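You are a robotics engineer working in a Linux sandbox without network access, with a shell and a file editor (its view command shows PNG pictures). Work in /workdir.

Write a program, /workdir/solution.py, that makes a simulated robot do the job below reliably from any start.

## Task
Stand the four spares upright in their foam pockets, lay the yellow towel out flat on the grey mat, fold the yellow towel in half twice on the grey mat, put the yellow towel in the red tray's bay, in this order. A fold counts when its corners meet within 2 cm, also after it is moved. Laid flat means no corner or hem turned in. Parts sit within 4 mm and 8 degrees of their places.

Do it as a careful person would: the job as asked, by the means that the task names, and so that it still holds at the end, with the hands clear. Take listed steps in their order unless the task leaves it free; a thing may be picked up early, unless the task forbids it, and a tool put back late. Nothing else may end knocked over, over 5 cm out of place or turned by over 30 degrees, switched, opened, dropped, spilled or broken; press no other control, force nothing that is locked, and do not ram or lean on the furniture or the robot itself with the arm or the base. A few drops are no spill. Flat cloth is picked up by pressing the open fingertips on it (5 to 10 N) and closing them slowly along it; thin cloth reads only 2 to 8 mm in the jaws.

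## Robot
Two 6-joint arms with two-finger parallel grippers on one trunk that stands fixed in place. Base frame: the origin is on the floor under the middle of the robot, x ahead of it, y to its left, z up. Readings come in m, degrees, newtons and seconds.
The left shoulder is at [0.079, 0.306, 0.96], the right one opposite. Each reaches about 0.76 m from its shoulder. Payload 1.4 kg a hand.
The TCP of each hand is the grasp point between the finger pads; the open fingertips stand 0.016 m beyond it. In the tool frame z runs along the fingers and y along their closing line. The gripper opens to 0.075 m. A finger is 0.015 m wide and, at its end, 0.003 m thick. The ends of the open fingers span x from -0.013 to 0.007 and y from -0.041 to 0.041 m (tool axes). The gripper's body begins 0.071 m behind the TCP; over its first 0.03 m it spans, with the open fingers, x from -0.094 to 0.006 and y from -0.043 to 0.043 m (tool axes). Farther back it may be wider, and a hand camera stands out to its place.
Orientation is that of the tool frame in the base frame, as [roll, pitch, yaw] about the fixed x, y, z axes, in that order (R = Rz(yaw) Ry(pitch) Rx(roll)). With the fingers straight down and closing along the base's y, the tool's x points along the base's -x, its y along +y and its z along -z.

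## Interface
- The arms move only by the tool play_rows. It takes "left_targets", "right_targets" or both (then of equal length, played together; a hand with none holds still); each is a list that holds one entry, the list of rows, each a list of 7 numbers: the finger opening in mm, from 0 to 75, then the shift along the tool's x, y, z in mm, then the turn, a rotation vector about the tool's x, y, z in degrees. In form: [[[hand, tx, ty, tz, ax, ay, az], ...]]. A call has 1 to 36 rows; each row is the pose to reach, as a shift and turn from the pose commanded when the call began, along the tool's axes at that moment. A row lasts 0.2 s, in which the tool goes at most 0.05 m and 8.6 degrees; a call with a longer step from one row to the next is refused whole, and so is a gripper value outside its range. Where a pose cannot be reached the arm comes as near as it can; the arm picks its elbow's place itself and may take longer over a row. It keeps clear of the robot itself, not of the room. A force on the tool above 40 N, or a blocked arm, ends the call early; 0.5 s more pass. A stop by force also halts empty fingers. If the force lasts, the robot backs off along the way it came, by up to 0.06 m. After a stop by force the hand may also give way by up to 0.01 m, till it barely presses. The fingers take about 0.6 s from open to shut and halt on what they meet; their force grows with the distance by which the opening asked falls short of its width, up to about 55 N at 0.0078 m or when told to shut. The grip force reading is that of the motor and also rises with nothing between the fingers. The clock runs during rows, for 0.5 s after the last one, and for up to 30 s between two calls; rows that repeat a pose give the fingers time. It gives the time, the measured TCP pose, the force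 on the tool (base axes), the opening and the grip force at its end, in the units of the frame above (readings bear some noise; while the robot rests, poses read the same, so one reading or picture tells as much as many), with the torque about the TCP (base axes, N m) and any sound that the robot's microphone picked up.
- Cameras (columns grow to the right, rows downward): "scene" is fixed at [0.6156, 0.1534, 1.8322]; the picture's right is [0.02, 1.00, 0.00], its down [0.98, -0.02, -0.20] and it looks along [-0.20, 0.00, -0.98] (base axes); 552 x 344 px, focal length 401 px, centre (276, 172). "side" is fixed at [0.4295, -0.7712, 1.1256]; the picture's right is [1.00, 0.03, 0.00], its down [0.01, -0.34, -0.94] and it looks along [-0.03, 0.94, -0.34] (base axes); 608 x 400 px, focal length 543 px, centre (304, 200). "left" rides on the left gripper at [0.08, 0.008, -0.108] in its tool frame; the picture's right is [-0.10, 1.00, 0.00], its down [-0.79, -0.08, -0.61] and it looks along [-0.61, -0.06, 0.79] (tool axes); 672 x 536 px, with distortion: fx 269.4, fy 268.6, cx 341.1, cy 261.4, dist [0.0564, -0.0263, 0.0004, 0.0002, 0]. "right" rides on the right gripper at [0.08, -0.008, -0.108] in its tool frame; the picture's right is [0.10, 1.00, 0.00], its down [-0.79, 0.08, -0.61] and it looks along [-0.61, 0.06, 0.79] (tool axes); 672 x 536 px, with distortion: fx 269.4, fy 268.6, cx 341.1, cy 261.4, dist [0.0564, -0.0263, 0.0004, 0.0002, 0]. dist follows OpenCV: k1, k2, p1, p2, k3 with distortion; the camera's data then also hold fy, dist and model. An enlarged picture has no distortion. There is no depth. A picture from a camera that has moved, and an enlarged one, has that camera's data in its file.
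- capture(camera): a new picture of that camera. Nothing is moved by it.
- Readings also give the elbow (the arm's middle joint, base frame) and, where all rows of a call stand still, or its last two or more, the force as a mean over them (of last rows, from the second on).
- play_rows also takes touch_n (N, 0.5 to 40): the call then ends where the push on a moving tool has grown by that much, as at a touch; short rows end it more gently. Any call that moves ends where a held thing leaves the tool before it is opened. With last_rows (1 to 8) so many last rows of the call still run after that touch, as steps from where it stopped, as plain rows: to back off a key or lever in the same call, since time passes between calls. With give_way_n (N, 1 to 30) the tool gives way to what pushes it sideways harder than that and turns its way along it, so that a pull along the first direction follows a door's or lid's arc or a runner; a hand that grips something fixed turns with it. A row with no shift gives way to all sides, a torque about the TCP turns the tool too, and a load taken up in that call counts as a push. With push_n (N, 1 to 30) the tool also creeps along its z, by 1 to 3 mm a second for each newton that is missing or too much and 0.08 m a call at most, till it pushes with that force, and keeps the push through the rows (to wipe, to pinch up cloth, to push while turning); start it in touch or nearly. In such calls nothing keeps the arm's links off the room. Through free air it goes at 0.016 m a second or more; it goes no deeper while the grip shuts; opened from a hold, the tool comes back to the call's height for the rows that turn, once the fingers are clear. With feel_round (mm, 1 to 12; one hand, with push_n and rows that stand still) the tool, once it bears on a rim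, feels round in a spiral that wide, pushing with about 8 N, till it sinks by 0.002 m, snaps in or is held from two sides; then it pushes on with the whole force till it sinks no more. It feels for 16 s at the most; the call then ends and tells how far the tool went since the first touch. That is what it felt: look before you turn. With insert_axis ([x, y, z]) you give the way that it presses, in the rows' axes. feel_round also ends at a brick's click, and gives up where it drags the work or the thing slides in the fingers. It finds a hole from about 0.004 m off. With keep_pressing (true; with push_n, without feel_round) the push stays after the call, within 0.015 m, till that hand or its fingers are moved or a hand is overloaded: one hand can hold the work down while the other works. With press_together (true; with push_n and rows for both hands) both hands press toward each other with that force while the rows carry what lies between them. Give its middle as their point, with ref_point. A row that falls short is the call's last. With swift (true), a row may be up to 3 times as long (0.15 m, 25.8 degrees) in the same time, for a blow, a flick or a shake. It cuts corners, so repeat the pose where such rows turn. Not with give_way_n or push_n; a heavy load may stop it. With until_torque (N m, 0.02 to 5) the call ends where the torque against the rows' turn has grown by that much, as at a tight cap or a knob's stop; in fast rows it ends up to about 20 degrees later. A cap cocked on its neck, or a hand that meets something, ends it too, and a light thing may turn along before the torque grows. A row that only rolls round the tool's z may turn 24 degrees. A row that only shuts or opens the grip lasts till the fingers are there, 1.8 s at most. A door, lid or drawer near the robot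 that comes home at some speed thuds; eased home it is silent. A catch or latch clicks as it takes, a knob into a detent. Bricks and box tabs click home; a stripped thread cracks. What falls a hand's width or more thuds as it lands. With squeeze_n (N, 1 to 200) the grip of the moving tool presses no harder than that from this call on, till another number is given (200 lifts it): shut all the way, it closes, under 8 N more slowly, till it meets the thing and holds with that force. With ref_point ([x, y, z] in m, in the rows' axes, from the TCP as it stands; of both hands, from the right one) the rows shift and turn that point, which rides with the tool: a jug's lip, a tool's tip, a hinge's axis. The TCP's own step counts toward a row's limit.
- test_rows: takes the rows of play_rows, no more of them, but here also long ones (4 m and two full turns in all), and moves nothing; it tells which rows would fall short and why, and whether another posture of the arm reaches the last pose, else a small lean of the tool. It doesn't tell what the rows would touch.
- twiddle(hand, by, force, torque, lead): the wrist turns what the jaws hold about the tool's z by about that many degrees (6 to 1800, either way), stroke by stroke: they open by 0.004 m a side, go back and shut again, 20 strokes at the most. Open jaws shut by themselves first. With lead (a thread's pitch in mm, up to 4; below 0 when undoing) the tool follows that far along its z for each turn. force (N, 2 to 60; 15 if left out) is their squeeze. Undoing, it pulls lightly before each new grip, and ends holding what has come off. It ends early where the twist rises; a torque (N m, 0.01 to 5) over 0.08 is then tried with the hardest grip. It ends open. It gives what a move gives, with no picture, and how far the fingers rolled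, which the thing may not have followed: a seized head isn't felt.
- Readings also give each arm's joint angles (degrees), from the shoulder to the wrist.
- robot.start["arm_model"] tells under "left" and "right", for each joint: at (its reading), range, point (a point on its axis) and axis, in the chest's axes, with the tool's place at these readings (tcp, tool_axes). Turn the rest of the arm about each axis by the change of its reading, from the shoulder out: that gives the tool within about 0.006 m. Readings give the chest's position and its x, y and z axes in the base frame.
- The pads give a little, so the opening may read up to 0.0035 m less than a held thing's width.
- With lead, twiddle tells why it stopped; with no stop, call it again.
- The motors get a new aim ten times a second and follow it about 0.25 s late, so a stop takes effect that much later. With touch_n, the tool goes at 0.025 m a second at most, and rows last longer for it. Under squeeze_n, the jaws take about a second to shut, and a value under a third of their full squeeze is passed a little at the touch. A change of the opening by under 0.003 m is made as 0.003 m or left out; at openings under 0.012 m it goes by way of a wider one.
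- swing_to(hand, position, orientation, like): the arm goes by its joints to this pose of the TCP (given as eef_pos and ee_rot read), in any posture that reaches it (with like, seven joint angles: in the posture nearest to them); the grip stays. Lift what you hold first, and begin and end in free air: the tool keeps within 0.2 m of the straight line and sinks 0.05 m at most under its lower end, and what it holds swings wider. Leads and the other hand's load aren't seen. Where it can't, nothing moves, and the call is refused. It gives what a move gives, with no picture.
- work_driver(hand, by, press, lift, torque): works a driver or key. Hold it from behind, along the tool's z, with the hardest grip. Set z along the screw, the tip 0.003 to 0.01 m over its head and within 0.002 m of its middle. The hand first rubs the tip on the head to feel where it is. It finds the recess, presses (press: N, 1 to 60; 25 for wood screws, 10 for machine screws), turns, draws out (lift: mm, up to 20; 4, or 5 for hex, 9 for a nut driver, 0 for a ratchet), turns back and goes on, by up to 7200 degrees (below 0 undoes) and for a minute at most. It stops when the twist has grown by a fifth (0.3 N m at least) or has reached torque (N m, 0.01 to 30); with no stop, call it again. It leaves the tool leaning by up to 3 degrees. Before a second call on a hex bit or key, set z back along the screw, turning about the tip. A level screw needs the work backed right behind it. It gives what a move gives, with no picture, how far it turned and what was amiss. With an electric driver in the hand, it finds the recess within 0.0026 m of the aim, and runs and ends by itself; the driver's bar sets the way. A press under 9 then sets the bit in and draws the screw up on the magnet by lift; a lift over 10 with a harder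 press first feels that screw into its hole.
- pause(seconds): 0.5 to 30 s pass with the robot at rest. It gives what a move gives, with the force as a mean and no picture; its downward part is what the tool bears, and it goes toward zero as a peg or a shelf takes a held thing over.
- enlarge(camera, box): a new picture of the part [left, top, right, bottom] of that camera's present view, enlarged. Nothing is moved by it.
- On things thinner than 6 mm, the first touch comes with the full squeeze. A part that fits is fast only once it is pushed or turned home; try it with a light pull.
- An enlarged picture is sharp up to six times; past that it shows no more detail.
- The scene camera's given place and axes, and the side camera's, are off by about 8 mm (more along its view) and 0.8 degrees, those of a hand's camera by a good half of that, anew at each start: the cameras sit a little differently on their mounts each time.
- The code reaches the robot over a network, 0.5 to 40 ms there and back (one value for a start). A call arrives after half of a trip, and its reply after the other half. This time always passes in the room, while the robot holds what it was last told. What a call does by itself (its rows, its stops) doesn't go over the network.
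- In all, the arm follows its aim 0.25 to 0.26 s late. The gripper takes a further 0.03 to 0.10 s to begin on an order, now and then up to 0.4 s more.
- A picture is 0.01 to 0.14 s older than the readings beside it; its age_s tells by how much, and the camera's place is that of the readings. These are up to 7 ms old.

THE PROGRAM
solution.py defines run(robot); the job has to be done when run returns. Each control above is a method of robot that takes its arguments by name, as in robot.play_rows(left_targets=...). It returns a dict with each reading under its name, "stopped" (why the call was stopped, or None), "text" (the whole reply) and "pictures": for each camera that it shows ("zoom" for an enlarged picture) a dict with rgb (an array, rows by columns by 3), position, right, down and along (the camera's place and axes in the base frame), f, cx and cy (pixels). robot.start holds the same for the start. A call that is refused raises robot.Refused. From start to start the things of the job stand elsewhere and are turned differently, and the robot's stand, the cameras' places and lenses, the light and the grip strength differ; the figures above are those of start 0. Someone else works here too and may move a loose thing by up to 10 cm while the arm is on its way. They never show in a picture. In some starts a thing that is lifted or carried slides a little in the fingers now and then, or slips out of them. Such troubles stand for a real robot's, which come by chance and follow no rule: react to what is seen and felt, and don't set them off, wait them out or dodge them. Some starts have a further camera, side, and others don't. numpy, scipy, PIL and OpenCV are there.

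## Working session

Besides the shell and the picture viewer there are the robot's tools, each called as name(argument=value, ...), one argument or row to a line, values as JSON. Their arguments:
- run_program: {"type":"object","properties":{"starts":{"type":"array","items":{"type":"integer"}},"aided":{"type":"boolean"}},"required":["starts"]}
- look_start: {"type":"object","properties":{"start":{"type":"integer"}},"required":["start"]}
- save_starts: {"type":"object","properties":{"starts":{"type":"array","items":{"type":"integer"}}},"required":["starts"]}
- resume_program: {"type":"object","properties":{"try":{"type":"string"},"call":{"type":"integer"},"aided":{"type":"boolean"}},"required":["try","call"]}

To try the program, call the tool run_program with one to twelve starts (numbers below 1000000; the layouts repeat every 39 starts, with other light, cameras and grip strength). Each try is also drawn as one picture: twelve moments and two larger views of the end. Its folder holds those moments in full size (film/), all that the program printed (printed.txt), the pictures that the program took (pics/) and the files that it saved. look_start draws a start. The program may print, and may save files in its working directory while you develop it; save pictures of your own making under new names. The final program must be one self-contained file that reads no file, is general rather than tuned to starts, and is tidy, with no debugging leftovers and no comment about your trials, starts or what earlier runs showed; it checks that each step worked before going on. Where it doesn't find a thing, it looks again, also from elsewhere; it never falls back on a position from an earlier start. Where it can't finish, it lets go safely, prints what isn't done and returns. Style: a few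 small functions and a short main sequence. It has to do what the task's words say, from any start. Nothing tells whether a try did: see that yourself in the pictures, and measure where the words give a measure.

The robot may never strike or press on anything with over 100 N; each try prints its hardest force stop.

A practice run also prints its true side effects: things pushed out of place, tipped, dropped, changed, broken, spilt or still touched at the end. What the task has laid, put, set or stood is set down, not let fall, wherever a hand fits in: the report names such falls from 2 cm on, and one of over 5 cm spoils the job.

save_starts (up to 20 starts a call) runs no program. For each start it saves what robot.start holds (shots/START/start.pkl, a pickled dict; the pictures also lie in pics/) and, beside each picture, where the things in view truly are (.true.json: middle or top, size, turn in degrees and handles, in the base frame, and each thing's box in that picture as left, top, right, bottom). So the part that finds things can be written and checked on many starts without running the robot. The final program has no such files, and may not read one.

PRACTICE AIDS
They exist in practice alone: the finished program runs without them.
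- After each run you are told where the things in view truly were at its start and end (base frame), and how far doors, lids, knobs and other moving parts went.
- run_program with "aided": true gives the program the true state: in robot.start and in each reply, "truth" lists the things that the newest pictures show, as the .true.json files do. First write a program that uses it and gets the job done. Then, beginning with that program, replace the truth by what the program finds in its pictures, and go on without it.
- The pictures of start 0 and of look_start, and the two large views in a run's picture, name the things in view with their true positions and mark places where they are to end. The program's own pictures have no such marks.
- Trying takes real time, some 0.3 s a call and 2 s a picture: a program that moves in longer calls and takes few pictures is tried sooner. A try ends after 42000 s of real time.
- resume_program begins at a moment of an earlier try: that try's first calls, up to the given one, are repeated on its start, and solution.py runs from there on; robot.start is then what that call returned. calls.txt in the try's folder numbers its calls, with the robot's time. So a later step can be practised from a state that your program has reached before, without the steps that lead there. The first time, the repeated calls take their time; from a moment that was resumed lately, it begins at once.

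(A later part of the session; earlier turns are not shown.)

```bash
cd /workdir; cat src/f_spare_plans.py src/g_spare_moves.py
```

```text
# ---------------------------------------------------------------- planning a spare's move

YAWS = np.array([turn(Z * k * np.pi / 12) for k in range(24)])


def awkwardness(arm, points, turns):
    """How hard poses are for an arm, by their reach, their lean and the roll of the wrist."""
    out = (points - arm.base) * [1, 1, 0]
    reach = np.linalg.norm(out, axis=-1, keepdims=True)
    lean = np.clip(3.7 * (reach - 0.45), 0, 0.8)
    slant = np.linalg.norm(turns[..., 2] - np.sin(lean) * out / reach + np.cos(lean) * Z, axis=-1)
    roll = 1 + (turns[..., 0] * out / reach).sum(-1)
    return slant + 0.15 * roll ** 2 + 4 * (np.abs(reach[..., 0] - 0.36) - 0.1).clip(0)


def grasps(spare):
    """Poses of the fingertips in the spare's frame that come from above, with their prices and widths."""
    up = spare.pose[1][2]
    for closing in YAWS @ heading(bearing(np.cross(up, Z))) if spare.round else (X, Y, -X, -Y):
        for pitch in np.arange(-16, 16) * np.pi / 16:
            R = hand_down(closing, pitch)
            if abs(closing @ up) < 0.35 and R[:, 2] @ up < -0.55:
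                depth = spare.size[2] - 0.027 if abs(pitch) < 0.3 else 0.011
                middle = np.clip(-3 * R[2, 2], -1, 1) * (spare.size[2] / 2 - depth) * Z
                for price, rise in ((0, 0), (0.5, (depth - 0.004) * Z if up[2] > 0.5 else 0.005 * up)):
                    yield price, (middle + rise + R @ [0.002, 0, 0.008], R), norm(spare.size * closing)


def spots(rig, spare, ground, hand, handy):
    """Clear level places on the mat and in the bay, with their prices; handy ones are in the right hand's reach."""
    grid = level_grid(rig.bench.mat.centre - 0.1 * Y, (0.39, 0.72), 0.015).reshape(-1, 3)
    tops = ground.at(grid[:, None] + np.vstack([section((size, size)) for size in (0.03, 0.06, 0.09)]))
    grid[:, 2] = tops.min(1)
    reach, passing = (np.linalg.norm((grid - rig.arm[h].base)[:, :2], axis=1) for h in (hand, "right"))
    way = np.linalg.norm((grid - spare.pose[0])[:, :2], axis=1)
    prices = (way + (way < 0.05) + 4 * (np.abs(reach - 0.36) - 0.06).clip(0)
              + 4 * (0.28 - grid[:, 0]).clip(0) + 5 * (ground.table.outside(grid) + 0.08).clip(0)
              + (passing > 0.47) * (99 if handy else 0.5) + 99 * (passing < 0.22)
              + 99 * (np.ptp(tops, axis=1) > 0.001) + 99 * (grid[:, 2] > BAY_FLOOR + 0.001)
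              + (grid[:, 2] > TABLE + 0.001) * (0.3 if spare.pose[1][2, 2] > 0.8 else 0.8))
    for _ in range(8):
        best = prices.argmin()
        if prices[best] < 99:
            yield grid[best], prices[best]
        prices[np.linalg.norm(grid - grid[best], axis=1) < 0.04] = 99


class Move:
    """A way for a hand to take a spare, and to put it in its "pocket", "stand" it or "lay" it somewhere else."""

    def __init__(self, rig, spare, hand, aim):
        self.rig, self.spare, self.hand, self.aim, self.arm = rig, spare, hand, aim, rig.arm[hand]
        self.ground = rig.terrain.including([other for other in rig.spares if other is not spare])
        self.grasp = self.target = self.width = self.opening = None

    def room(self, pose, opening, margin):
        return self.ground.gaps(placed(pose, hand_points(round(opening, 3))), margin).min()

    def holds(self, steady):
        """The best ways to take the spare; with steady, near to how the hand is turned now."""
        ways = []
        for price, grasp, width in grasps(self.spare):
            pose = compose(self.spare.pose, grasp)
            price += awkwardness(self.arm, *pose) + abs(pose[1][2, 1]) + steady * norm(pose[1] - self.arm.pose[1]) / 2
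            price += 0.7 * sum(norm(pose[0] - p) < 0.06 and norm(pose[1] - R) < 0.6 for p, R in self.arm.blocked)
            if price < 3 and (self.aim != "pocket" or grasp[1][2, 2] < -0.97):
                for play, margin, extra in ((0.02, 0.008, 0), (0.014, 0.004, 0.25), (0.008, 0.002, 0.6)):
                    if self.room(pose, width + play, margin) > 0.001:
                        ways.append((price + extra, grasp, width, width + play))
                        break
        ways.sort(key=first)
        slant = 0.02 if self.aim == "pocket" else 0.07
        return [way for way in ways[:80] if self.arm.reaches(compose(self.spare.pose, way[1]), slant)]

    def targets(self, grasp, places):
        """Poses in which the spare, held like this, could be set down, with their prices."""
        rest = np.eye(3)
        if self.aim == "lay":
            rest = aligned(-at_height(grasp[1][:, 2], 0), Z)
        turns = self.rig.bench.foam.axes @ YAWS[::12 if self.aim == "pocket" and not self.spare.round else 1] @ rest
        for place, price in places:
            centre = place - (self.spare.hull @ rest[2]).min() * Z
            prices = price + awkwardness(self.arm, centre + turns @ grasp[0], turns @ grasp[1])
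            prices += 2 * turns[:, :, 2] @ unit(at_height(centre - self.arm.base, 0))
            yield from ((p, (centre, R)) for p, R in zip(prices, turns))

    def choose(self, holds, least_room=0.001):
        """Settles on the easiest of these holds together with a target; tells whether there is one."""
        places = [(at_height(self.rig.bench.foam.point(0, self.spare.pocket), POCKET_FLOOR), 0)]
        if self.aim != "pocket" and holds:
            places = list(spots(self.rig, self.spare, self.ground, self.hand, self.spare.pose[1][2, 2] > 0.8))
        ways = [(hold[0] + price, target, hold) for hold in holds for price, target in self.targets(hold[1], places)]
        unreached = np.zeros((0, 3, 3))
        for _, target, (_, grasp, width, opening) in sorted(ways, key=first)[:6000]:
            pose = compose(target, grasp)
            alike = np.sum(np.linalg.norm(unreached - pose[1], axis=(1, 2)) < 0.3)
            if alike < 3 and self.room(pose, width + 0.008, 0.002 if self.aim == "pocket" else 0.01) > least_room:
                if self.arm.reaches(pose):
                    self.grasp, self.target, self.width, self.opening = grasp, target, width, opening
                    note("plan", self.spare.name, self.hand, self.aim, f"price {_:.2f} tries {len(unreached)} pick tilt {np.degrees(tilt(-compose(self.spare.pose, grasp)[1][:, 2])):.0f} place tilt {np.degrees(tilt(-pose[1][:, 2])):.0f} open {opening - width:.3f}", target[0], target[1][:, 2].round(2))  #dbg
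                    return True
                unreached = np.r_[unreached, [pose[1]]]
        return False

    def has_target(self):
        """Settles on a target that suits the way in which the spare is held; tells whether there is one."""
        return any(self.choose([(0, self.grasp, self.width, self.opening)], room) for room in (0.001, -0.004))

    def route(self):
        """Poses that carry the spare low, round what stands high and clear of the table's edge, to above its target."""
        chain, start, end = self.arm.true, self.arm.pose[0], compose(self.target, self.grasp)
        end = raised(end, 0.028 if self.aim == "pocket" else 0.015)
        shares = np.linspace(0, 1, int(norm(end[0] - start) / 0.03) + 3)[1:]
        turns = [chain.pose(self.arm.q + share * (chain.solve(end) - self.arm.q))[0][1] for share in shares]
        body = np.vstack([hand_points(round(self.width, 3)), placed(inverse(self.grasp), self.spare.hull)])
        routes = []
        for bend in np.linspace(-0.6, 0.6, 13):
            line = at_height(end[0] - start, 0)
            points = start + np.outer(shares, line) + np.outer(np.sin(np.pi * shares), np.cross(line, Z) * bend)
            gaps = self.ground.gaps(points[:, None] + body @ np.transpose(turns, (0, 2, 1)), 0.015).min(1)
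            points[:, 2] += ndimage.maximum_filter1d(0.013 - gaps, 3)
            points[-1, 2] = max(points[-1, 2], end[0][2])
            risk = 2 * (np.abs(np.linalg.norm((points - self.arm.base)[:, :2], axis=1) - 0.38) - 0.14).clip(0)
            risk += 12 * (self.ground.table.outside(points) + 0.1).clip(0) ** 2
            routes.append(((points[:, 2] + risk).mean() + 0.02 * abs(bend), list(zip(points, turns))))
        route = min(routes, key=first)[1]
        return [(at_height(start, max(start[2], route[0][0][2])), self.arm.pose[1])] + route


def plan_move(rig, spare, near=None):
    """The move that takes the spare furthest on its way to its pocket, if there is one; near is a hand above it."""
    hands = sorted(HANDS, key=lambda hand: norm(rig.arm[hand].base - spare.pose[0]))
    aims = ("stand",) if spare.pose[1][2, 2] > 0.8 else ("stand", "lay")
    for aim, hand in [("pocket", "right")] + [(aim, hand) for aim in aims for hand in hands]:
        move = Move(rig, spare, hand, aim)
        if move.choose(move.holds(steady=hand == near)):
            return move
    return None


# ---------------------------------------------------------------- moving the spares

# The toe's way into a pocket: how far it is ahead of its place and above the foam, and the spare's lean.
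WAY_IN = ((-0.004, 0.007, 0.17), (-0.004, -0.0055, 0.17), (0.007, -0.0055, 0.17), (0.007, -0.0065, 0.12),
          (0.007, -0.0075, 0.07), (0.005, -0.0085, 0.025), (0.003, -0.0105, 0), (0, -0.018, 0))


def places_to_look(rig, spare, last, wide):
    """Where a spare may be: where it last was, then where scene views of the board and beyond suggest."""
    others, bench = [s.pose[0] for s in rig.spares if s.pose], rig.bench
    if last:
        yield last[0]
    for centre in (bench.board.centre, None, bench.mat.centre, bench.tray.centre):
        view = wide if centre is None else rig.overview(centre, 0.23)
        yield from spare.sightings(view, rig.terrain, others)[:3]


def misses(rig, point):
    """How often a hand has come to this point in vain since the last time that one took something."""
    return sum(norm(point - missed) < 0.025 for missed in rig.missed)


def best_fit(rig, spare, looks, least):
    """The pose that fits best in these looks: views, each with a place and the way in which the top may point."""
    best, others = (least, None), [other.pose[0] for other in rig.spares if other.pose]
    for view, near, top in looks:
        score, pose = spare.seek(view, rig.terrain, near, top)
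        if pose and all(norm(pose[0] - other) > 0.022 for other in others):
            best = max(best, (score - 0.2 * min(2, misses(rig, pose[0])), pose), key=first)
        if best[0] > GOOD_FIT:
            break
    return best[1]


def scene_looks(rig, places):
    """Close scene views of these places; a spare that lies there has mostly toppled away from the board's middle."""
    board, tried = rig.bench.board, []
    for near in places:
        if all(norm(near - place) > 0.01 for place in tried):
            tried.append(near)
            middle = board.point(np.clip(board.local(near)[0], -0.1, 0.1), 0)
            yield rig.overview(near, 0.07), near, unit(Z + unit(at_height(near - middle, 0)))


def hand_looks(rig, spare):
    """Views from the hands at a few places above the bench, where they may show the spare."""
    for hand, ahead, aside in (("left", 0.3, 0.1), ("left", 0.3, -0.15), ("right", 0.3, 0.15), ("right", 0.3, -0.1)):
        rig.park([OTHER[hand]])
        rig.travel({hand: (at_height(rig.arm[hand].base + [ahead, aside, 0], 1.0), hand_down(Y))})
        view = rig.look(hand)
        for near in spare.sightings(view, rig.terrain, [other.pose[0] for other in rig.spares if other.pose]):
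            yield view, near, Z


def survey(rig):
    """Maps the bench and finds the spares; returns those that are not in their pockets."""
    rig.park()
    bench, wide = rig.bench, rig.overview(rig.bench.mat.centre, 0.5)
    bench.follow(wide)
    close, last = rig.overview(bench.foam.centre, 0.13), {spare: spare.pose for spare in rig.spares}
    for spare in rig.spares:
        spare.seated = spare.seated and spare.shows_at(close, spare.seat(bench.foam.pose))
        spare.pose = spare.seat(bench.foam.pose) if spare.seated else None
    (centre, R), _ = fit_foam(close, bench, rig.spares, spread(0.003, 0.003, 1e-4, 1e-4, 1e-4, 0.01))
    note("survey foam", ((centre - bench.foam.centre) * 1000).round(1), round(_, 2))  #dbg
    bench.tray = Rect(at_height(centre - FOAM_SHIFT * R[:, 0], TRAY_RIM), bearing(R[:, 0]), TRAY_SIZE)
    rig.terrain = Terrain(bench, rig.spares)
    rig.terrain.heap_up(wide, YELLOW, 0.075)
    rig.terrain.heap_up(wide, NAVY, 0.14)
    for least, spare in itertools.product((FAIR_FIT, WEAK_FIT), rig.spares):
        looks = scene_looks(rig, places_to_look(rig, spare, last[spare], wide))
        spare.pose = spare.pose or best_fit(rig, spare, looks, least)
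    for spare in rig.spares:
        spare.pose = spare.pose or best_fit(rig, spare, hand_looks(rig, spare), WEAK_FIT)
    tell(rig, "survey")  #dbg
    return [spare for spare in rig.spares if not spare.seated]


def close_look(rig, hand, centre, radius=0.055):
    return rig.enlarge(hand, rig.look(hand), centre, radius)


def way_up(pose, height):
    """The pose of a hand that is drawn back by this much, upward between the planes of its fingers."""
    closing = pose[1][:, 1]
    return pose[0] + height * unit(Z - closing[2] * closing), pose[1]


def viewpoint(rig, spare):
    """The nearer hand and a pose well above the spare, for a closer look where no way to take it is known."""
    hand = min(HANDS, key=lambda h: norm(rig.arm[h].base - spare.pose[0]))
    out = unit(at_height(spare.pose[0] - rig.arm[hand].base, 0))
    return hand, (spare.pose[0] + 0.05 * Z - 0.02 * out, hand_down(np.cross(Z, out)))


def approach(rig, spare):
    """Brings a hand above the spare and looks at it until the plan holds; returns the move."""
    move = plan_move(rig, spare)
    rig.missed.append(spare.pose[0])
    for _ in range(4):
        hand, aimed = (move.hand, compose(spare.pose, move.grasp)) if move else viewpoint(rig, spare)
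        rig.park([OTHER[hand]])
        rig.arm[hand].opening = move.opening if move else 0.075
        rig.travel({hand: way_up(aimed, 0.05)})
        if not spare.find_again(close_look(rig, hand, spare.pose[0]), rig.terrain):
            break
        tell(rig, "approach", spare)  #dbg
        move = plan_move(rig, spare, near=hand)
        if not move:
            raise Trouble(f"the {spare.name} cannot be taken where it lies")
        goal = compose(spare.pose, move.grasp)
        if move.hand == hand and norm(goal[0] - aimed[0]) < 0.015 and norm(goal[1] - aimed[1]) < 0.6:
            rig.missed.clear()
            return move
    raise Trouble(f"the {spare.name} is not where it was seen")


def holds_spare(arm):
    return arm.opening == 0 and arm.width > 0.02


def look_at_hold(move, radius=0.055):
    """Measures how the spare sits in the fingers, where it may have slid or swung; returns the view."""
    arm, spare = move.arm, move.spare
    if not holds_spare(arm):
        raise Trouble(f"the {spare.name} is not in the fingers")
    view = close_look(move.rig, move.hand, compose(arm.pose, inverse(move.grasp))[0], radius)
    expected = compose(arm.pose, inverse(move.grasp))
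    _, spare.pose = spare.find_in_hand(view, move.rig.terrain, expected, arm.pose)
    move.grasp, move.width = compose(inverse(spare.pose), arm.pose), arm.width
    note("   hold", round(_, 2), (arm.pose[1].T @ (spare.pose[0] - expected[0]) * 1000).round(1), np.degrees(arm.pose[1].T @ angle_of(spare.pose[1] @ expected[1].T)).round(1), arm.width); tell(move.rig, "hold", spare)  #dbg
    return view


def pick_up(move):
    rig, hand, goal = move.rig, move.hand, compose(move.spare.pose, move.grasp)
    rig.move({hand: [way_up(goal, 0.025), goal]}, step=0.015, opening=move.opening)
    rig.settle({hand: goal}, 0.006)
    if (move.arm.pose[0] - goal[0])[2] > 0.009:
        raise Trouble(f"the fingers did not get round the {move.spare.name}")
    rig.grip([hand], 0.0, squeeze_n=move.spare.squeeze)
    move.grasp = compose(inverse(move.spare.pose), move.arm.pose)
    move.grasp[0][:] -= move.grasp[1][:, 1] * (move.grasp[1][:, 1] @ move.grasp[0])
    rig.lift([hand], 0.022, step=0.012)
    look_at_hold(move)
    if placed(inverse(move.grasp), move.spare.hull[:-1])[:, 2].min() > -0.006:
        raise Trouble(f"the {move.spare.name} has slid to the fingertips")


def release(move, play):
    move.rig.grip([move.hand], min(0.075, move.arm.width + play))
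    move.rig.lift([move.hand], 0.05, step=0.02)


def set_down(move):
    """Sets the spare down on a clear place, and looks how it has come to rest."""
    rig, hand, spare = move.rig, move.hand, move.spare
    if not move.has_target():
        raise Trouble(f"there is no place for the {spare.name} as it is held")
    rig.move({hand: move.route()}, step=0.033)
    look_at_hold(move)
    goal = compose(move.target, move.grasp)
    rig.move({hand: [raised(goal, 0.008), raised(goal, -0.002)]}, step=0.008)
    if (move.arm.pose[0] - goal[0])[2] > 0.002:
        rig.move({hand: raised(goal, -0.004)})
    spare.pose = compose(move.arm.pose, inverse(move.grasp))
    release(move, 0.014)
    spare.find_again(close_look(rig, hand, spare.pose[0]), rig.terrain)
    tell(rig, "released", spare)  #dbg


def way_in(move, foam, toe):
    """Poses of the hand that lean the spare over a point of its foot's edge, the toe, dip that into the pocket,
    slide it against the pocket's wall, stand the spare up about it and push it home."""
    spare, poses = move.spare, []
    centre, R = compose(spare.seat(foam), (0 * Z, move.rig.bench.foam.axes.T @ move.target[1]))
    pivot, axis = centre + R @ (toe - spare.size[2] / 2 * Z), R @ np.cross(Z, unit(toe / spare.size ** 2))
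    for ahead, up, lean in WAY_IN:
        shift = (FOAM_TOP - POCKET_FLOOR + up) * Z + ahead * R @ (2 * toe / spare.size)
        poses.append(compose(shifted((centre, R), np.r_[shift, lean * axis], pivot), move.grasp))
    return poses


def toes(move):
    """The points of the foot's edge with which the hand can lead the spare in, the farthest from the arm first."""
    found, inward = [], unit(at_height(move.arm.base - move.target[0], 0))
    for toe in section(move.spare.size)[4::8] if not move.spare.round else section(move.spare.size)[::4]:
        dipped = way_in(move, move.rig.bench.foam.pose, toe)[1]
        if move.room(dipped, move.width, 0.002) > -0.002 and move.arm.reaches(dipped, 0.035):
            found.append((inward @ move.target[1] @ unit(toe), toe))
    return [toe for _, toe in sorted(found, key=first)]


def see_foam(move):
    """The foam's pose, from a view that also shows how the spare is held."""
    view = look_at_hold(move, 0.075)
    foam, share = fit_foam(view, move.rig.bench, move.rig.spares, spread(0.003, 0.003, 0.001, 0.003, 0.003, 0.008))
    note("   line", round(share, 2), round(view.share(move.rig.bench.foam, RED | WOOD), 2), "foam", ((foam[0] - move.rig.bench.foam.centre) * 1000).round(1))  #dbg
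    if share < 0.15 or view.share(move.rig.bench.foam, RED | WOOD) > 0.15:
        raise Trouble("the foam is not where it was seen")
    return foam


def insert(move):
    """Leads the spare into its pocket and lets go once it is felt and seen to stand there; tells whether it does."""
    rig, hand, spare = move.rig, move.hand, move.spare
    for attempt in range(4):
        choices = toes(move)[:3] if move.has_target() else []
        if not choices:
            break
        toe = choices[attempt % len(choices)]
        rig.move({hand: move.route() + way_in(move, rig.bench.foam.pose, toe)[:1]}, step=0.033)
        way = way_in(move, see_foam(move), toe)
        before = move.grasp  #dbg
        rig.move({hand: way}, step=0.003)
        foam = see_foam(move)
        trial_report(move, foam, toe, way, before, len(choices))  #dbg
        if (move.arm.pose[0] - way[-1][0])[2] < 0.0095 and spare.is_sunk(foam):
            release(move, 0.009)
            spare.seated = True
            return True
        rig.lift([hand], 0.028, step=0.01)
    return False


def seat_spare(rig, spare):
    """Moves the spare, from one hand to the other and upright as needed, until it stands in its pocket."""
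    for _ in range(6):
        if not spare.pose:
            break
        move = approach(rig, spare)
        try:
            pick_up(move)
            if move.aim == "pocket":
                if insert(move):
                    return
                move.aim = "stand"
            set_down(move)
        except Trouble:
            abandon(move)
            raise
    raise Trouble(f"the {spare.name} did not get to its pocket")


def abandon(move):
    """Sets a spare that is still held down on what lies under it, and takes the hand away."""
    if holds_spare(move.arm):
        points = placed(compose(move.arm.pose, inverse(move.grasp)), move.spare.hull)
        with contextlib.suppress(Trouble):
            move.rig.lift([move.hand], -move.ground.gaps(points).min(), step=0.008)
    release(move, max(0.01, move.width - move.arm.width))


def stand_spares(rig):
    """Stands every spare in its pocket; tells whether they all are."""
    tries = dict.fromkeys(rig.spares, 0)

    def order(spare):
        in_the_way = spare.pose and spare.pose[0][1] < rig.bench.mat.centre[1] + 0.1
        return spare.pose is None, tries[spare] // 2, not in_the_way

    for _ in range(24):
        try:
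            loose = survey(rig)
            if not loose or min(tries[spare] for spare in loose) > 6 or rig.t > PATIENCE + 300:
                return not loose
            for spare in sorted(loose, key=order):
                tries[spare] += 1
                seat_spare(rig, spare)
        except Trouble as trouble:
            print("Trying again:", trouble)
            note("TROUBLE", rig.t, trouble)  #dbg
    return False
```

```bash
cd /workdir; cat src/h_outline.py src/i_cloth.py
```

```text
# ---------------------------------------------------------------- the towel's outline

TOWEL_SIZE = (0.275, 0.37)
LAYER = 0.003


class Corner:
    """A point of the outline, the two edges that leave it, and how far it is from a crisp right angle."""

    def __init__(self, point, edges, flaw):
        self.point, self.edges, self.flaw = point, edges, flaw
        self.inward = unit(edges[0] + edges[1])


class Outline:
    """The outline of the towel in a view, as points every 2 mm, anticlockwise.

    Where an arm cuts it in pieces, it is that of the largest or of the one that is near a given point."""

    def __init__(self, view, height=TABLE + LAYER, near=None):
        mask = cv2.morphologyEx((view.classes == YELLOW).astype(np.uint8), cv2.MORPH_OPEN, np.ones((3, 3)))
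        mask = cv2.resize(cv2.GaussianBlur(mask * 255, (0, 0), 0.7), None, fx=3, fy=3)
        contours = cv2.findContours((mask > 128).astype(np.uint8), cv2.RETR_EXTERNAL, cv2.CHAIN_APPROX_NONE)[0]
        if not contours:
            raise Trouble("the towel is not in view")
        least = max(map(cv2.contourArea, contours)) * (1 if near is None else 0.1)
        pixels = min(((c[:, 0] - 1) / 3 for c in contours if cv2.contourArea(c) >= least),
                     key=lambda piece: near is None or norm(piece.mean(0) - view.project(near)))
        ring = ndimage.gaussian_filter1d(view.on_level(pixels, height), 2, axis=0, mode="wrap")
        area = np.cross(ring, np.roll(ring, -1, 0))[:, 2].sum() / 2
        ring, self.area = ring[::int(np.sign(area))], abs(area)
        way = np.r_[0, np.cumsum(np.linalg.norm(np.diff(ring, axis=0), axis=1))]
        self.points = np.transpose([np.interp(np.arange(0, way[-1], 0.002), way, c) for c in ring.T])
        self.view, self.centre = view, self.points.mean(0)

    def corners(self):
        """The outline's jutting points, the crispest first."""
        def edge(sign):
            near, middle, far = (np.roll(self.points, -sign * k, 0) for k in (3, 11, 20))
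            along = (far - near) / np.linalg.norm(far - near, axis=1, keepdims=True).clip(1e-6)
            return along, sum(np.abs(np.cross(along, p - near)[:, 2]) for p in (middle, self.points))

        (ahead, bend_ahead), (behind, bend_behind) = edge(1), edge(-1)
        angle = np.arctan2(np.cross(ahead, behind)[:, 2], (ahead * behind).sum(1)) % (2 * np.pi)
        flaw = np.abs(angle - np.pi / 2) / 0.3 + (bend_ahead + bend_behind) / 0.006
        best = (flaw == ndimage.minimum_filter1d(flaw, 21, mode="wrap")) & (angle < 2.6)
        found = [Corner(self.points[i], (ahead[i], behind[i]), flaw[i]) for i in np.flatnonzero(best)]
        return sorted(found, key=lambda corner: corner.flaw)

    def bulk(self, point):
        """How much of the ground round a point the towel covers."""
        near = level_grid(point, (0.2, 0.2), 0.005)
        near = near[np.linalg.norm(near - point, axis=2) < 0.1]
        return np.mean(self.view.classes_at(self.view.project(near)) == YELLOW)

    def tip(self, outward):
        return self.points[(self.points @ outward).argmax()]

    def nearest(self, point):
        return self.points[np.linalg.norm(self.points - point, axis=1).argmin()]

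    def box(self):
        """The smallest rectangle round the outline, with its first axis nearest to x."""
        centre, size, degrees = cv2.minAreaRect(self.points[:, :2].astype(np.float32) * 1000)
        quarters = round(degrees / 90)
        size = np.roll(size, quarters) / 1000
        return Rect([*np.divide(centre, 1000), self.centre[2]], np.radians(degrees - 90 * quarters), size)

    def exposure(self, corner, edge):
        """How much of the hem that leaves a corner along this edge can be followed in the picture, from 0 to 1."""
        along, aside = np.arange(0.02, 0.2, 0.002), np.arange(-22, 23) * 0.001
        grid = corner.point + along[:, None, None] * edge + aside[None, :, None] * np.cross(Z, edge)
        tone = self.view.sample(self.view.tone, self.view.project(grid))
        shade = ndimage.gaussian_filter(tone[..., 2] + 0.3 * tone[..., 1], (2.5, 0.5))
        line, step = np.abs(shade - ndimage.median_filter(shade, (1, 13))), np.abs(np.gradient(shade, axis=1))
        total = -300 * np.abs(aside)
        for i, evidence in enumerate(np.minimum(np.maximum(line, 2 * step) / 0.07, 1)):
            total = evidence + (np.maximum(total, ndimage.maximum_filter1d(total, 3) - 0.3) if i % 2 else total)
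        return total.max() / len(along)


def bright_edges(shade):
    """For each cell, how clearly the shade rises across some line that runs from it along the second axis."""
    rise = ndimage.maximum_filter1d(np.gradient(shade, axis=0), 3, axis=0).clip(0, 0.05) / 0.05
    return np.max([np.mean([np.roll(rise, (-round(slope * k), -k), (0, 1)) for k in range(2, 30)], 0)
                   for slope in np.linspace(-0.3, 0.3, 13)], 0)


def stacked_corners(view, corner, a, b, layers):
    """The layers' corners that show near a corner of a folded towel, from which its edges run along a and b.

    These are the steps of the outline, and the innermost wedge that is brighter than what lies under it."""
    steps = np.arange(-20, 85) * 0.001
    grid = corner + (2 * layers * LAYER + 0.002) * Z + steps[:, None, None] * a + steps[None, :, None] * b
    yellow = cv2.GaussianBlur(view.rgb @ np.float32([1, 1, -1]), (0, 0), 1).clip(10)
    shade = ndimage.gaussian_filter(np.log(view.sample(yellow, view.project(grid))), 0.6)
    clear = np.minimum(bright_edges(shade), bright_edges(shade.T).T)[:72, :72]
    wedges = grid[:72, :72][(clear >= min(0.7, 0.9 * clear.max())) & (clear == ndimage.maximum_filter(clear, 5))]
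    outline = Outline(view, corner[2] + 2 * LAYER)
    return [max(wedges, key=lambda point: point @ (a + b)) - 0.0015 * (a + b)] + [
        outline.tip(-a * share - b * (1 - share)) for share in (0.3, 0.5, 0.7)]


# ---------------------------------------------------------------- taking cloth

INSET = 0.014           # how far from a corner its hem is pinched
PRESS, PUSH = 7.0, 3.0  # newtons, down on the cloth and along it


def leaning(R, toward, lean):
    """A hand that is turned so that its fingers point this much more toward a level direction."""
    return turn(np.cross(toward, Z) * lean) @ R


class Pinch:
    """A way to take a hem: one finger on the mat outside it, the other pressing on the cloth, tab beyond it.

    The hand's camera is to point to the side of camera if it can. In a steady pinch the hand follows the
    closing, so that the pressing finger keeps its place; on several layers it also leans over as it closes,
    so that the other finger stays on the mat and gets under them all. With a shove, the pressing finger
    first draws the hem that far inward, to make room for the other."""

    def __init__(self, rig, hand, hem, inward, camera=None, layers=1, tab=0.024, steady=False, shove=0.0, cost=0.0):
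        arm, gap = rig.arm[hand], 0.007 if steady else 0.011
        self.hand, self.layers, self.tab, self.steady, self.shove, self.cost = hand, layers, tab, steady, shove, np.inf
        self.inward, self.thickness = unit(at_height(inward, 0)), layers * LAYER + 0.001 * (layers > 1)
        self.hem = at_height(hem + shove * self.inward, rig.terrain.at(hem + 0.01 * self.inward))
        self.scoop = 0.44 * (layers > 1)
        camera, ways = arm.base - self.hem if camera is None else camera, []
        for closing in (self.inward, -self.inward):
            wrong_side = hand_down(closing)[:, 0] @ camera < 0
            for pitch, lean in itertools.product(np.arange(-5, 6) * 0.14, (0, 0.1, 0.2, -0.1)[:4 - (layers > 1)]):
                price = cost + abs(pitch) + 3 * abs(lean) + wrong_side
                ways.append((price, closing, pitch, lean + np.arctan2(self.thickness, tab + gap)))
        for price, self.closing, self.pitch, self.lean in sorted(ways, key=first):
            self.opening = (tab + gap) / np.cos(self.lean)
            (p, R), body = self.pose(), hand_points(round(self.opening, 3))
            room = min(rig.terrain.gaps(placed(pose, body), 0.005).min() for pose in ((p, R), self.landing()))
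            if room > -0.006 and arm.reaches((p, R)) and arm.reaches((p + 0.02 * (self.inward + Z), R), 0.06):
                self.cost = price
                break

    def pose(self, width=1.0):
        """The hand's pose when the fingers have closed to this width."""
        width = np.clip(width, max(0.006, self.thickness), self.opening) if self.steady else self.opening
        lean = max(self.lean, min(np.arcsin(self.thickness / width), self.scoop))
        drop = np.sin(lean) * width / 2
        up = max(drop, self.thickness - drop) + abs(np.sin(self.pitch)) * 0.008
        return (self.hem + self.inward * (self.tab - np.cos(lean) * width / 2) + up * Z,
                leaning(hand_down(self.closing, self.pitch), self.inward, lean))

    def landing(self):
        """The pose in which the hand comes down; for a shove, that is on the pressing finger alone."""
        change = -self.shove * np.r_[self.inward, 25 * np.cross(self.inward, Z)]
        return shifted(self.pose(), change, self.hem + self.tab * self.inward + self.thickness * Z)

    def check(self, view):
        """Makes sure by the hand's view that the towel is still there; a steady pinch takes its hem from it."""
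        steps = np.arange(-0.025, 0.025, 0.0005)
        line = self.hem + LAYER * Z + np.outer(steps - self.shove, self.inward)
        yellow = view.classes_at(view.project(line)) == YELLOW
        note("   hem", round(steps[yellow.argmax()] * 1000, 1), yellow.mean().round(2))  #dbg
        if not yellow.any() or self.steady and yellow.all():
            raise Trouble("the towel is not where it was seen")
        if self.steady and abs(steps[yellow.argmax()]) < 0.012:
            self.hem = self.hem + steps[yellow.argmax()] * self.inward


def hem_pinch(rig, hand, corner, edge, **options):
    """The pinch of one of a corner's edges, close to the corner."""
    inward = corner.inward - edge * (corner.inward @ edge)
    return Pinch(rig, hand, corner.point + INSET * edge, inward, **options)


def corner_pinch(rig, hand, corner):
    """The easiest way for this hand to take the corner."""
    ways = [Pinch(rig, hand, corner.point, corner.inward, tab=0.03)]
    if ways[0].cost > 0.3:
        ways += [hem_pinch(rig, hand, corner, edge, cost=0.15) for edge in corner.edges]
    return min(ways, key=lambda pinch: pinch.cost)


def holds_cloth(arm, layers=1):
    """Whether the fingers are shut on that many layers, which give by 0.02 mm for each newton."""
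    return arm.opening == 0 and arm.width + 2e-5 * arm.squeeze > {1: 0.002, 2: 0.00415, 4: 0.0081}[layers]


def check_hold(rig, hands):
    if not all(holds_cloth(rig.arm[hand]) for hand in hands):
        raise Trouble("the towel is not in the fingers")


def shove_hem(rig, pinch):
    """Draws the hem inward with the pressing finger, and sets the other one down outside it."""
    rig.move({pinch.hand: pinch.landing()}, forces={pinch.hand: -0.5 * PRESS * Z})
    rig.move({pinch.hand: pinch.pose()}, step=0.003, forces={pinch.hand: PUSH * pinch.inward - 0.5 * PRESS * Z})
    pinch.hem = pinch.hem + pinch.inward * (pinch.inward @ (rig.arm[pinch.hand].pose[0] - pinch.pose()[0]))
    rig.look(pinch.hand); glance(rig, "shoved")  #dbg


def close_on_cloth(rig, pinches):
    """Presses the open fingers down and closes them slowly, with a push for the finger that rubs on the mat."""
    steps = int((max(pinch.opening for pinch in pinches) - 0.014) / 0.004) + 1
    press = np.r_[0.5, 0.85, 0.9, 0.9, np.linspace(0.9, 1.1, steps + 4)] * PRESS
    push = np.r_[0, 0, 0, 0, [PUSH] * (steps + 4)]
    paths, openings, forces = {}, {}, {}
    for pinch in pinches:
        arm = rig.arm[pinch.hand]
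        lower = min(0, (arm.pose[0] - pinch.pose()[0])[2]) - 0.0015
        widths = np.r_[[pinch.opening] * 4, np.linspace(pinch.opening, 0.014, steps + 1), 0, 0, 0]
        paths[pinch.hand] = [arm.true.solve(raised(pinch.pose(w), lower), arm.q, arm.true.safe) for w in widths]
        openings[pinch.hand] = widths
        forces[pinch.hand] = np.outer(push * (pinch.layers > 1), pinch.inward) - np.outer(press, Z)
    rig.play(paths, openings, forces)
    rig.grip(list(paths), 0.0, squeeze_n=200)


def undo(rig, *pinches):
    """Opens pinches the way they were closed, so that the cloth lies down where it is, and lifts the hands."""
    rig.move({pinch.hand: raised(pinch.pose(0), 0.005) for pinch in pinches}, step=0.012)
    glance(rig, "placed")  #dbg
    paths, openings = {}, {}
    for pinch in pinches:
        arm, openings[pinch.hand] = rig.arm[pinch.hand], np.linspace(0.014, pinch.opening + 0.004, 8)
        paths[pinch.hand] = [arm.true.solve(raised(pinch.pose(width), 0.005), arm.q, arm.true.safe)
                             for width in openings[pinch.hand]]
    rig.play(paths, openings)
    rig.lift(list(paths), 0.055, step=0.02)


def reach_for(rig, pinches):
    """Brings the open fingers down on the hems, and makes sure that nothing holds them up on the way."""
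    def above(height):
        return {pinch.hand: raised(pinch.landing(), height) for pinch in pinches}

    for pinch in pinches:
        rig.arm[pinch.hand].opening = pinch.opening
        note("pinch", pinch.hand, rel(rig, pinch.hem), pinch.inward, round(pinch.cost, 2), pinch.steady, pinch.tab, "pitch", round(np.degrees(pinch.pitch)), "lean", round(np.degrees(pinch.lean)))  #dbg
    rig.travel(above(0.06), squeeze_n=200)
    for pinch in pinches:
        pinch.check(rig.look(pinch.hand))
    for height, step, tolerance in ((0.016, 0.02, 0.012), (0.0, 0.007, 0.018)):
        rig.move(above(height), step)
        if height:
            rig.settle(above(height), 0.006)
        if any(norm(rig.arm[hand].pose[0] - goal[0]) > tolerance for hand, goal in above(height).items()):
            rig.lift(list(above(0)), 0.04)
            raise Trouble("the hand did not get to the towel's hem")


def take(rig, *pinches):
    """Carries out pinches and lifts the cloth a little."""
    if any(pinch.cost == np.inf for pinch in pinches):
        raise Trouble("the towel's hem cannot be reached")
    reach_for(rig, pinches)
    try:
        if pinches[0].shove:
            shove_hem(rig, pinches[0])
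        close_on_cloth(rig, pinches)
        if pinches[0].steady: glance(rig, "closed")  #dbg
        lifted = {p.hand: (rig.arm[p.hand].pose[0] + 0.03 * Z + 0.012 * p.inward, p.pose(0)[1]) for p in pinches}
        rig.move(lifted, step=0.015)
        note("   held", [(rig.arm[p.hand].width, rig.arm[p.hand].squeeze) for p in pinches])  #dbg
        if not all(holds_cloth(rig.arm[pinch.hand], pinch.layers) for pinch in pinches):
            raise Trouble("the pinch missed the towel or one of its layers")
    except Trouble:
        undo(rig, *pinches)
        raise


def carry(rig, ways, step=0.03):
    rig.move(ways, step)
    check_hold(rig, ways)


def let_go(rig, outward):
    """Opens the hands by and by as they go up and outward, so that the ends that they held lie down."""
    rig.grip(list(outward), max(rig.arm[hand].width for hand in outward) + 0.013)
    ways, away = {}, ((0.004, 0.007), (0.008, 0.016), (0.016, 0.035), (0.016, 0.06))
    for hand, direction in outward.items():
        p, R = rig.arm[hand].pose[0], rig.arm[hand].aim[1]
        back = unit(Z + max(0.0, direction @ R[:, 2] / R[2, 2]) * direction)
        ways[hand] = [(p + out * direction + up * back, R) for out, up in away]
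    rig.move({hand: way[0] for hand, way in ways.items()}, step=0.015)
    rig.move({hand: way[1:] for hand, way in ways.items()}, step=0.015, opening=0.03)


def put_down(rig):
    """Lowers whatever part of the towel is still held onto the middle of the mat, and lets go."""
    holding = [hand for hand in HANDS if holds_cloth(rig.arm[hand])]
    for hand in holding[:1]:
        rig.grip([OTHER[hand]], 0.03)
        rig.park([OTHER[hand]])
        (p, R), middle = rig.arm[hand].pose, work_centre(rig) - 0.03 * X
        rig.move({hand: [(at_height(p, max(p[2], TABLE + 0.3)), R), (middle - 0.08 * SIDE[hand] * Y + 0.42 * Z, R),
                         (middle + 0.12 * SIDE[hand] * Y + 0.025 * Z, R)]})
        rig.missed.append(at_height(rig.arm[hand].pose[0] + 0.01 * SIDE[hand] * Y, TABLE))
        let_go(rig, {hand: SIDE[hand] * Y})


def work_centre(rig):
    """Where the towel is to lie: on the mat, near the robot, clear of the tray and, if there is room, of the board."""
    bench = rig.bench
    near, right = max(0.30, bench.mat.corners()[:, 0].min() + 0.02), bench.tray.corners()[:, 1].max()
    room = bench.board.corners()[:, 1].min() - 0.012 - TOWEL_SIZE[1] - right
    gap = np.clip(room, 0.027, 0.055) if room > 0.01 else 0.045
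    return np.array([near + TOWEL_SIZE[0] / 2, right + gap + TOWEL_SIZE[1] / 2, TABLE])


def see_towel(rig, free=HANDS, near=None):
    """Parks the free hands and finds the towel's outline, in a view that holds all of it."""
    rig.park(free)
    view = rig.overview(work_centre(rig) - 0.03 * X, 0.27)
    outline = Outline(view, near=near) if np.mean(view.classes == YELLOW) > 0.01 else None
    if not outline or not view.holds(view.project(outline.points), 3).all():
        outline = Outline(rig.overview(Outline(rig.overview(work_centre(rig), 0.55)).box().centre, 0.27), near=near)
    report(rig, outline)  #dbg
    return outline
```

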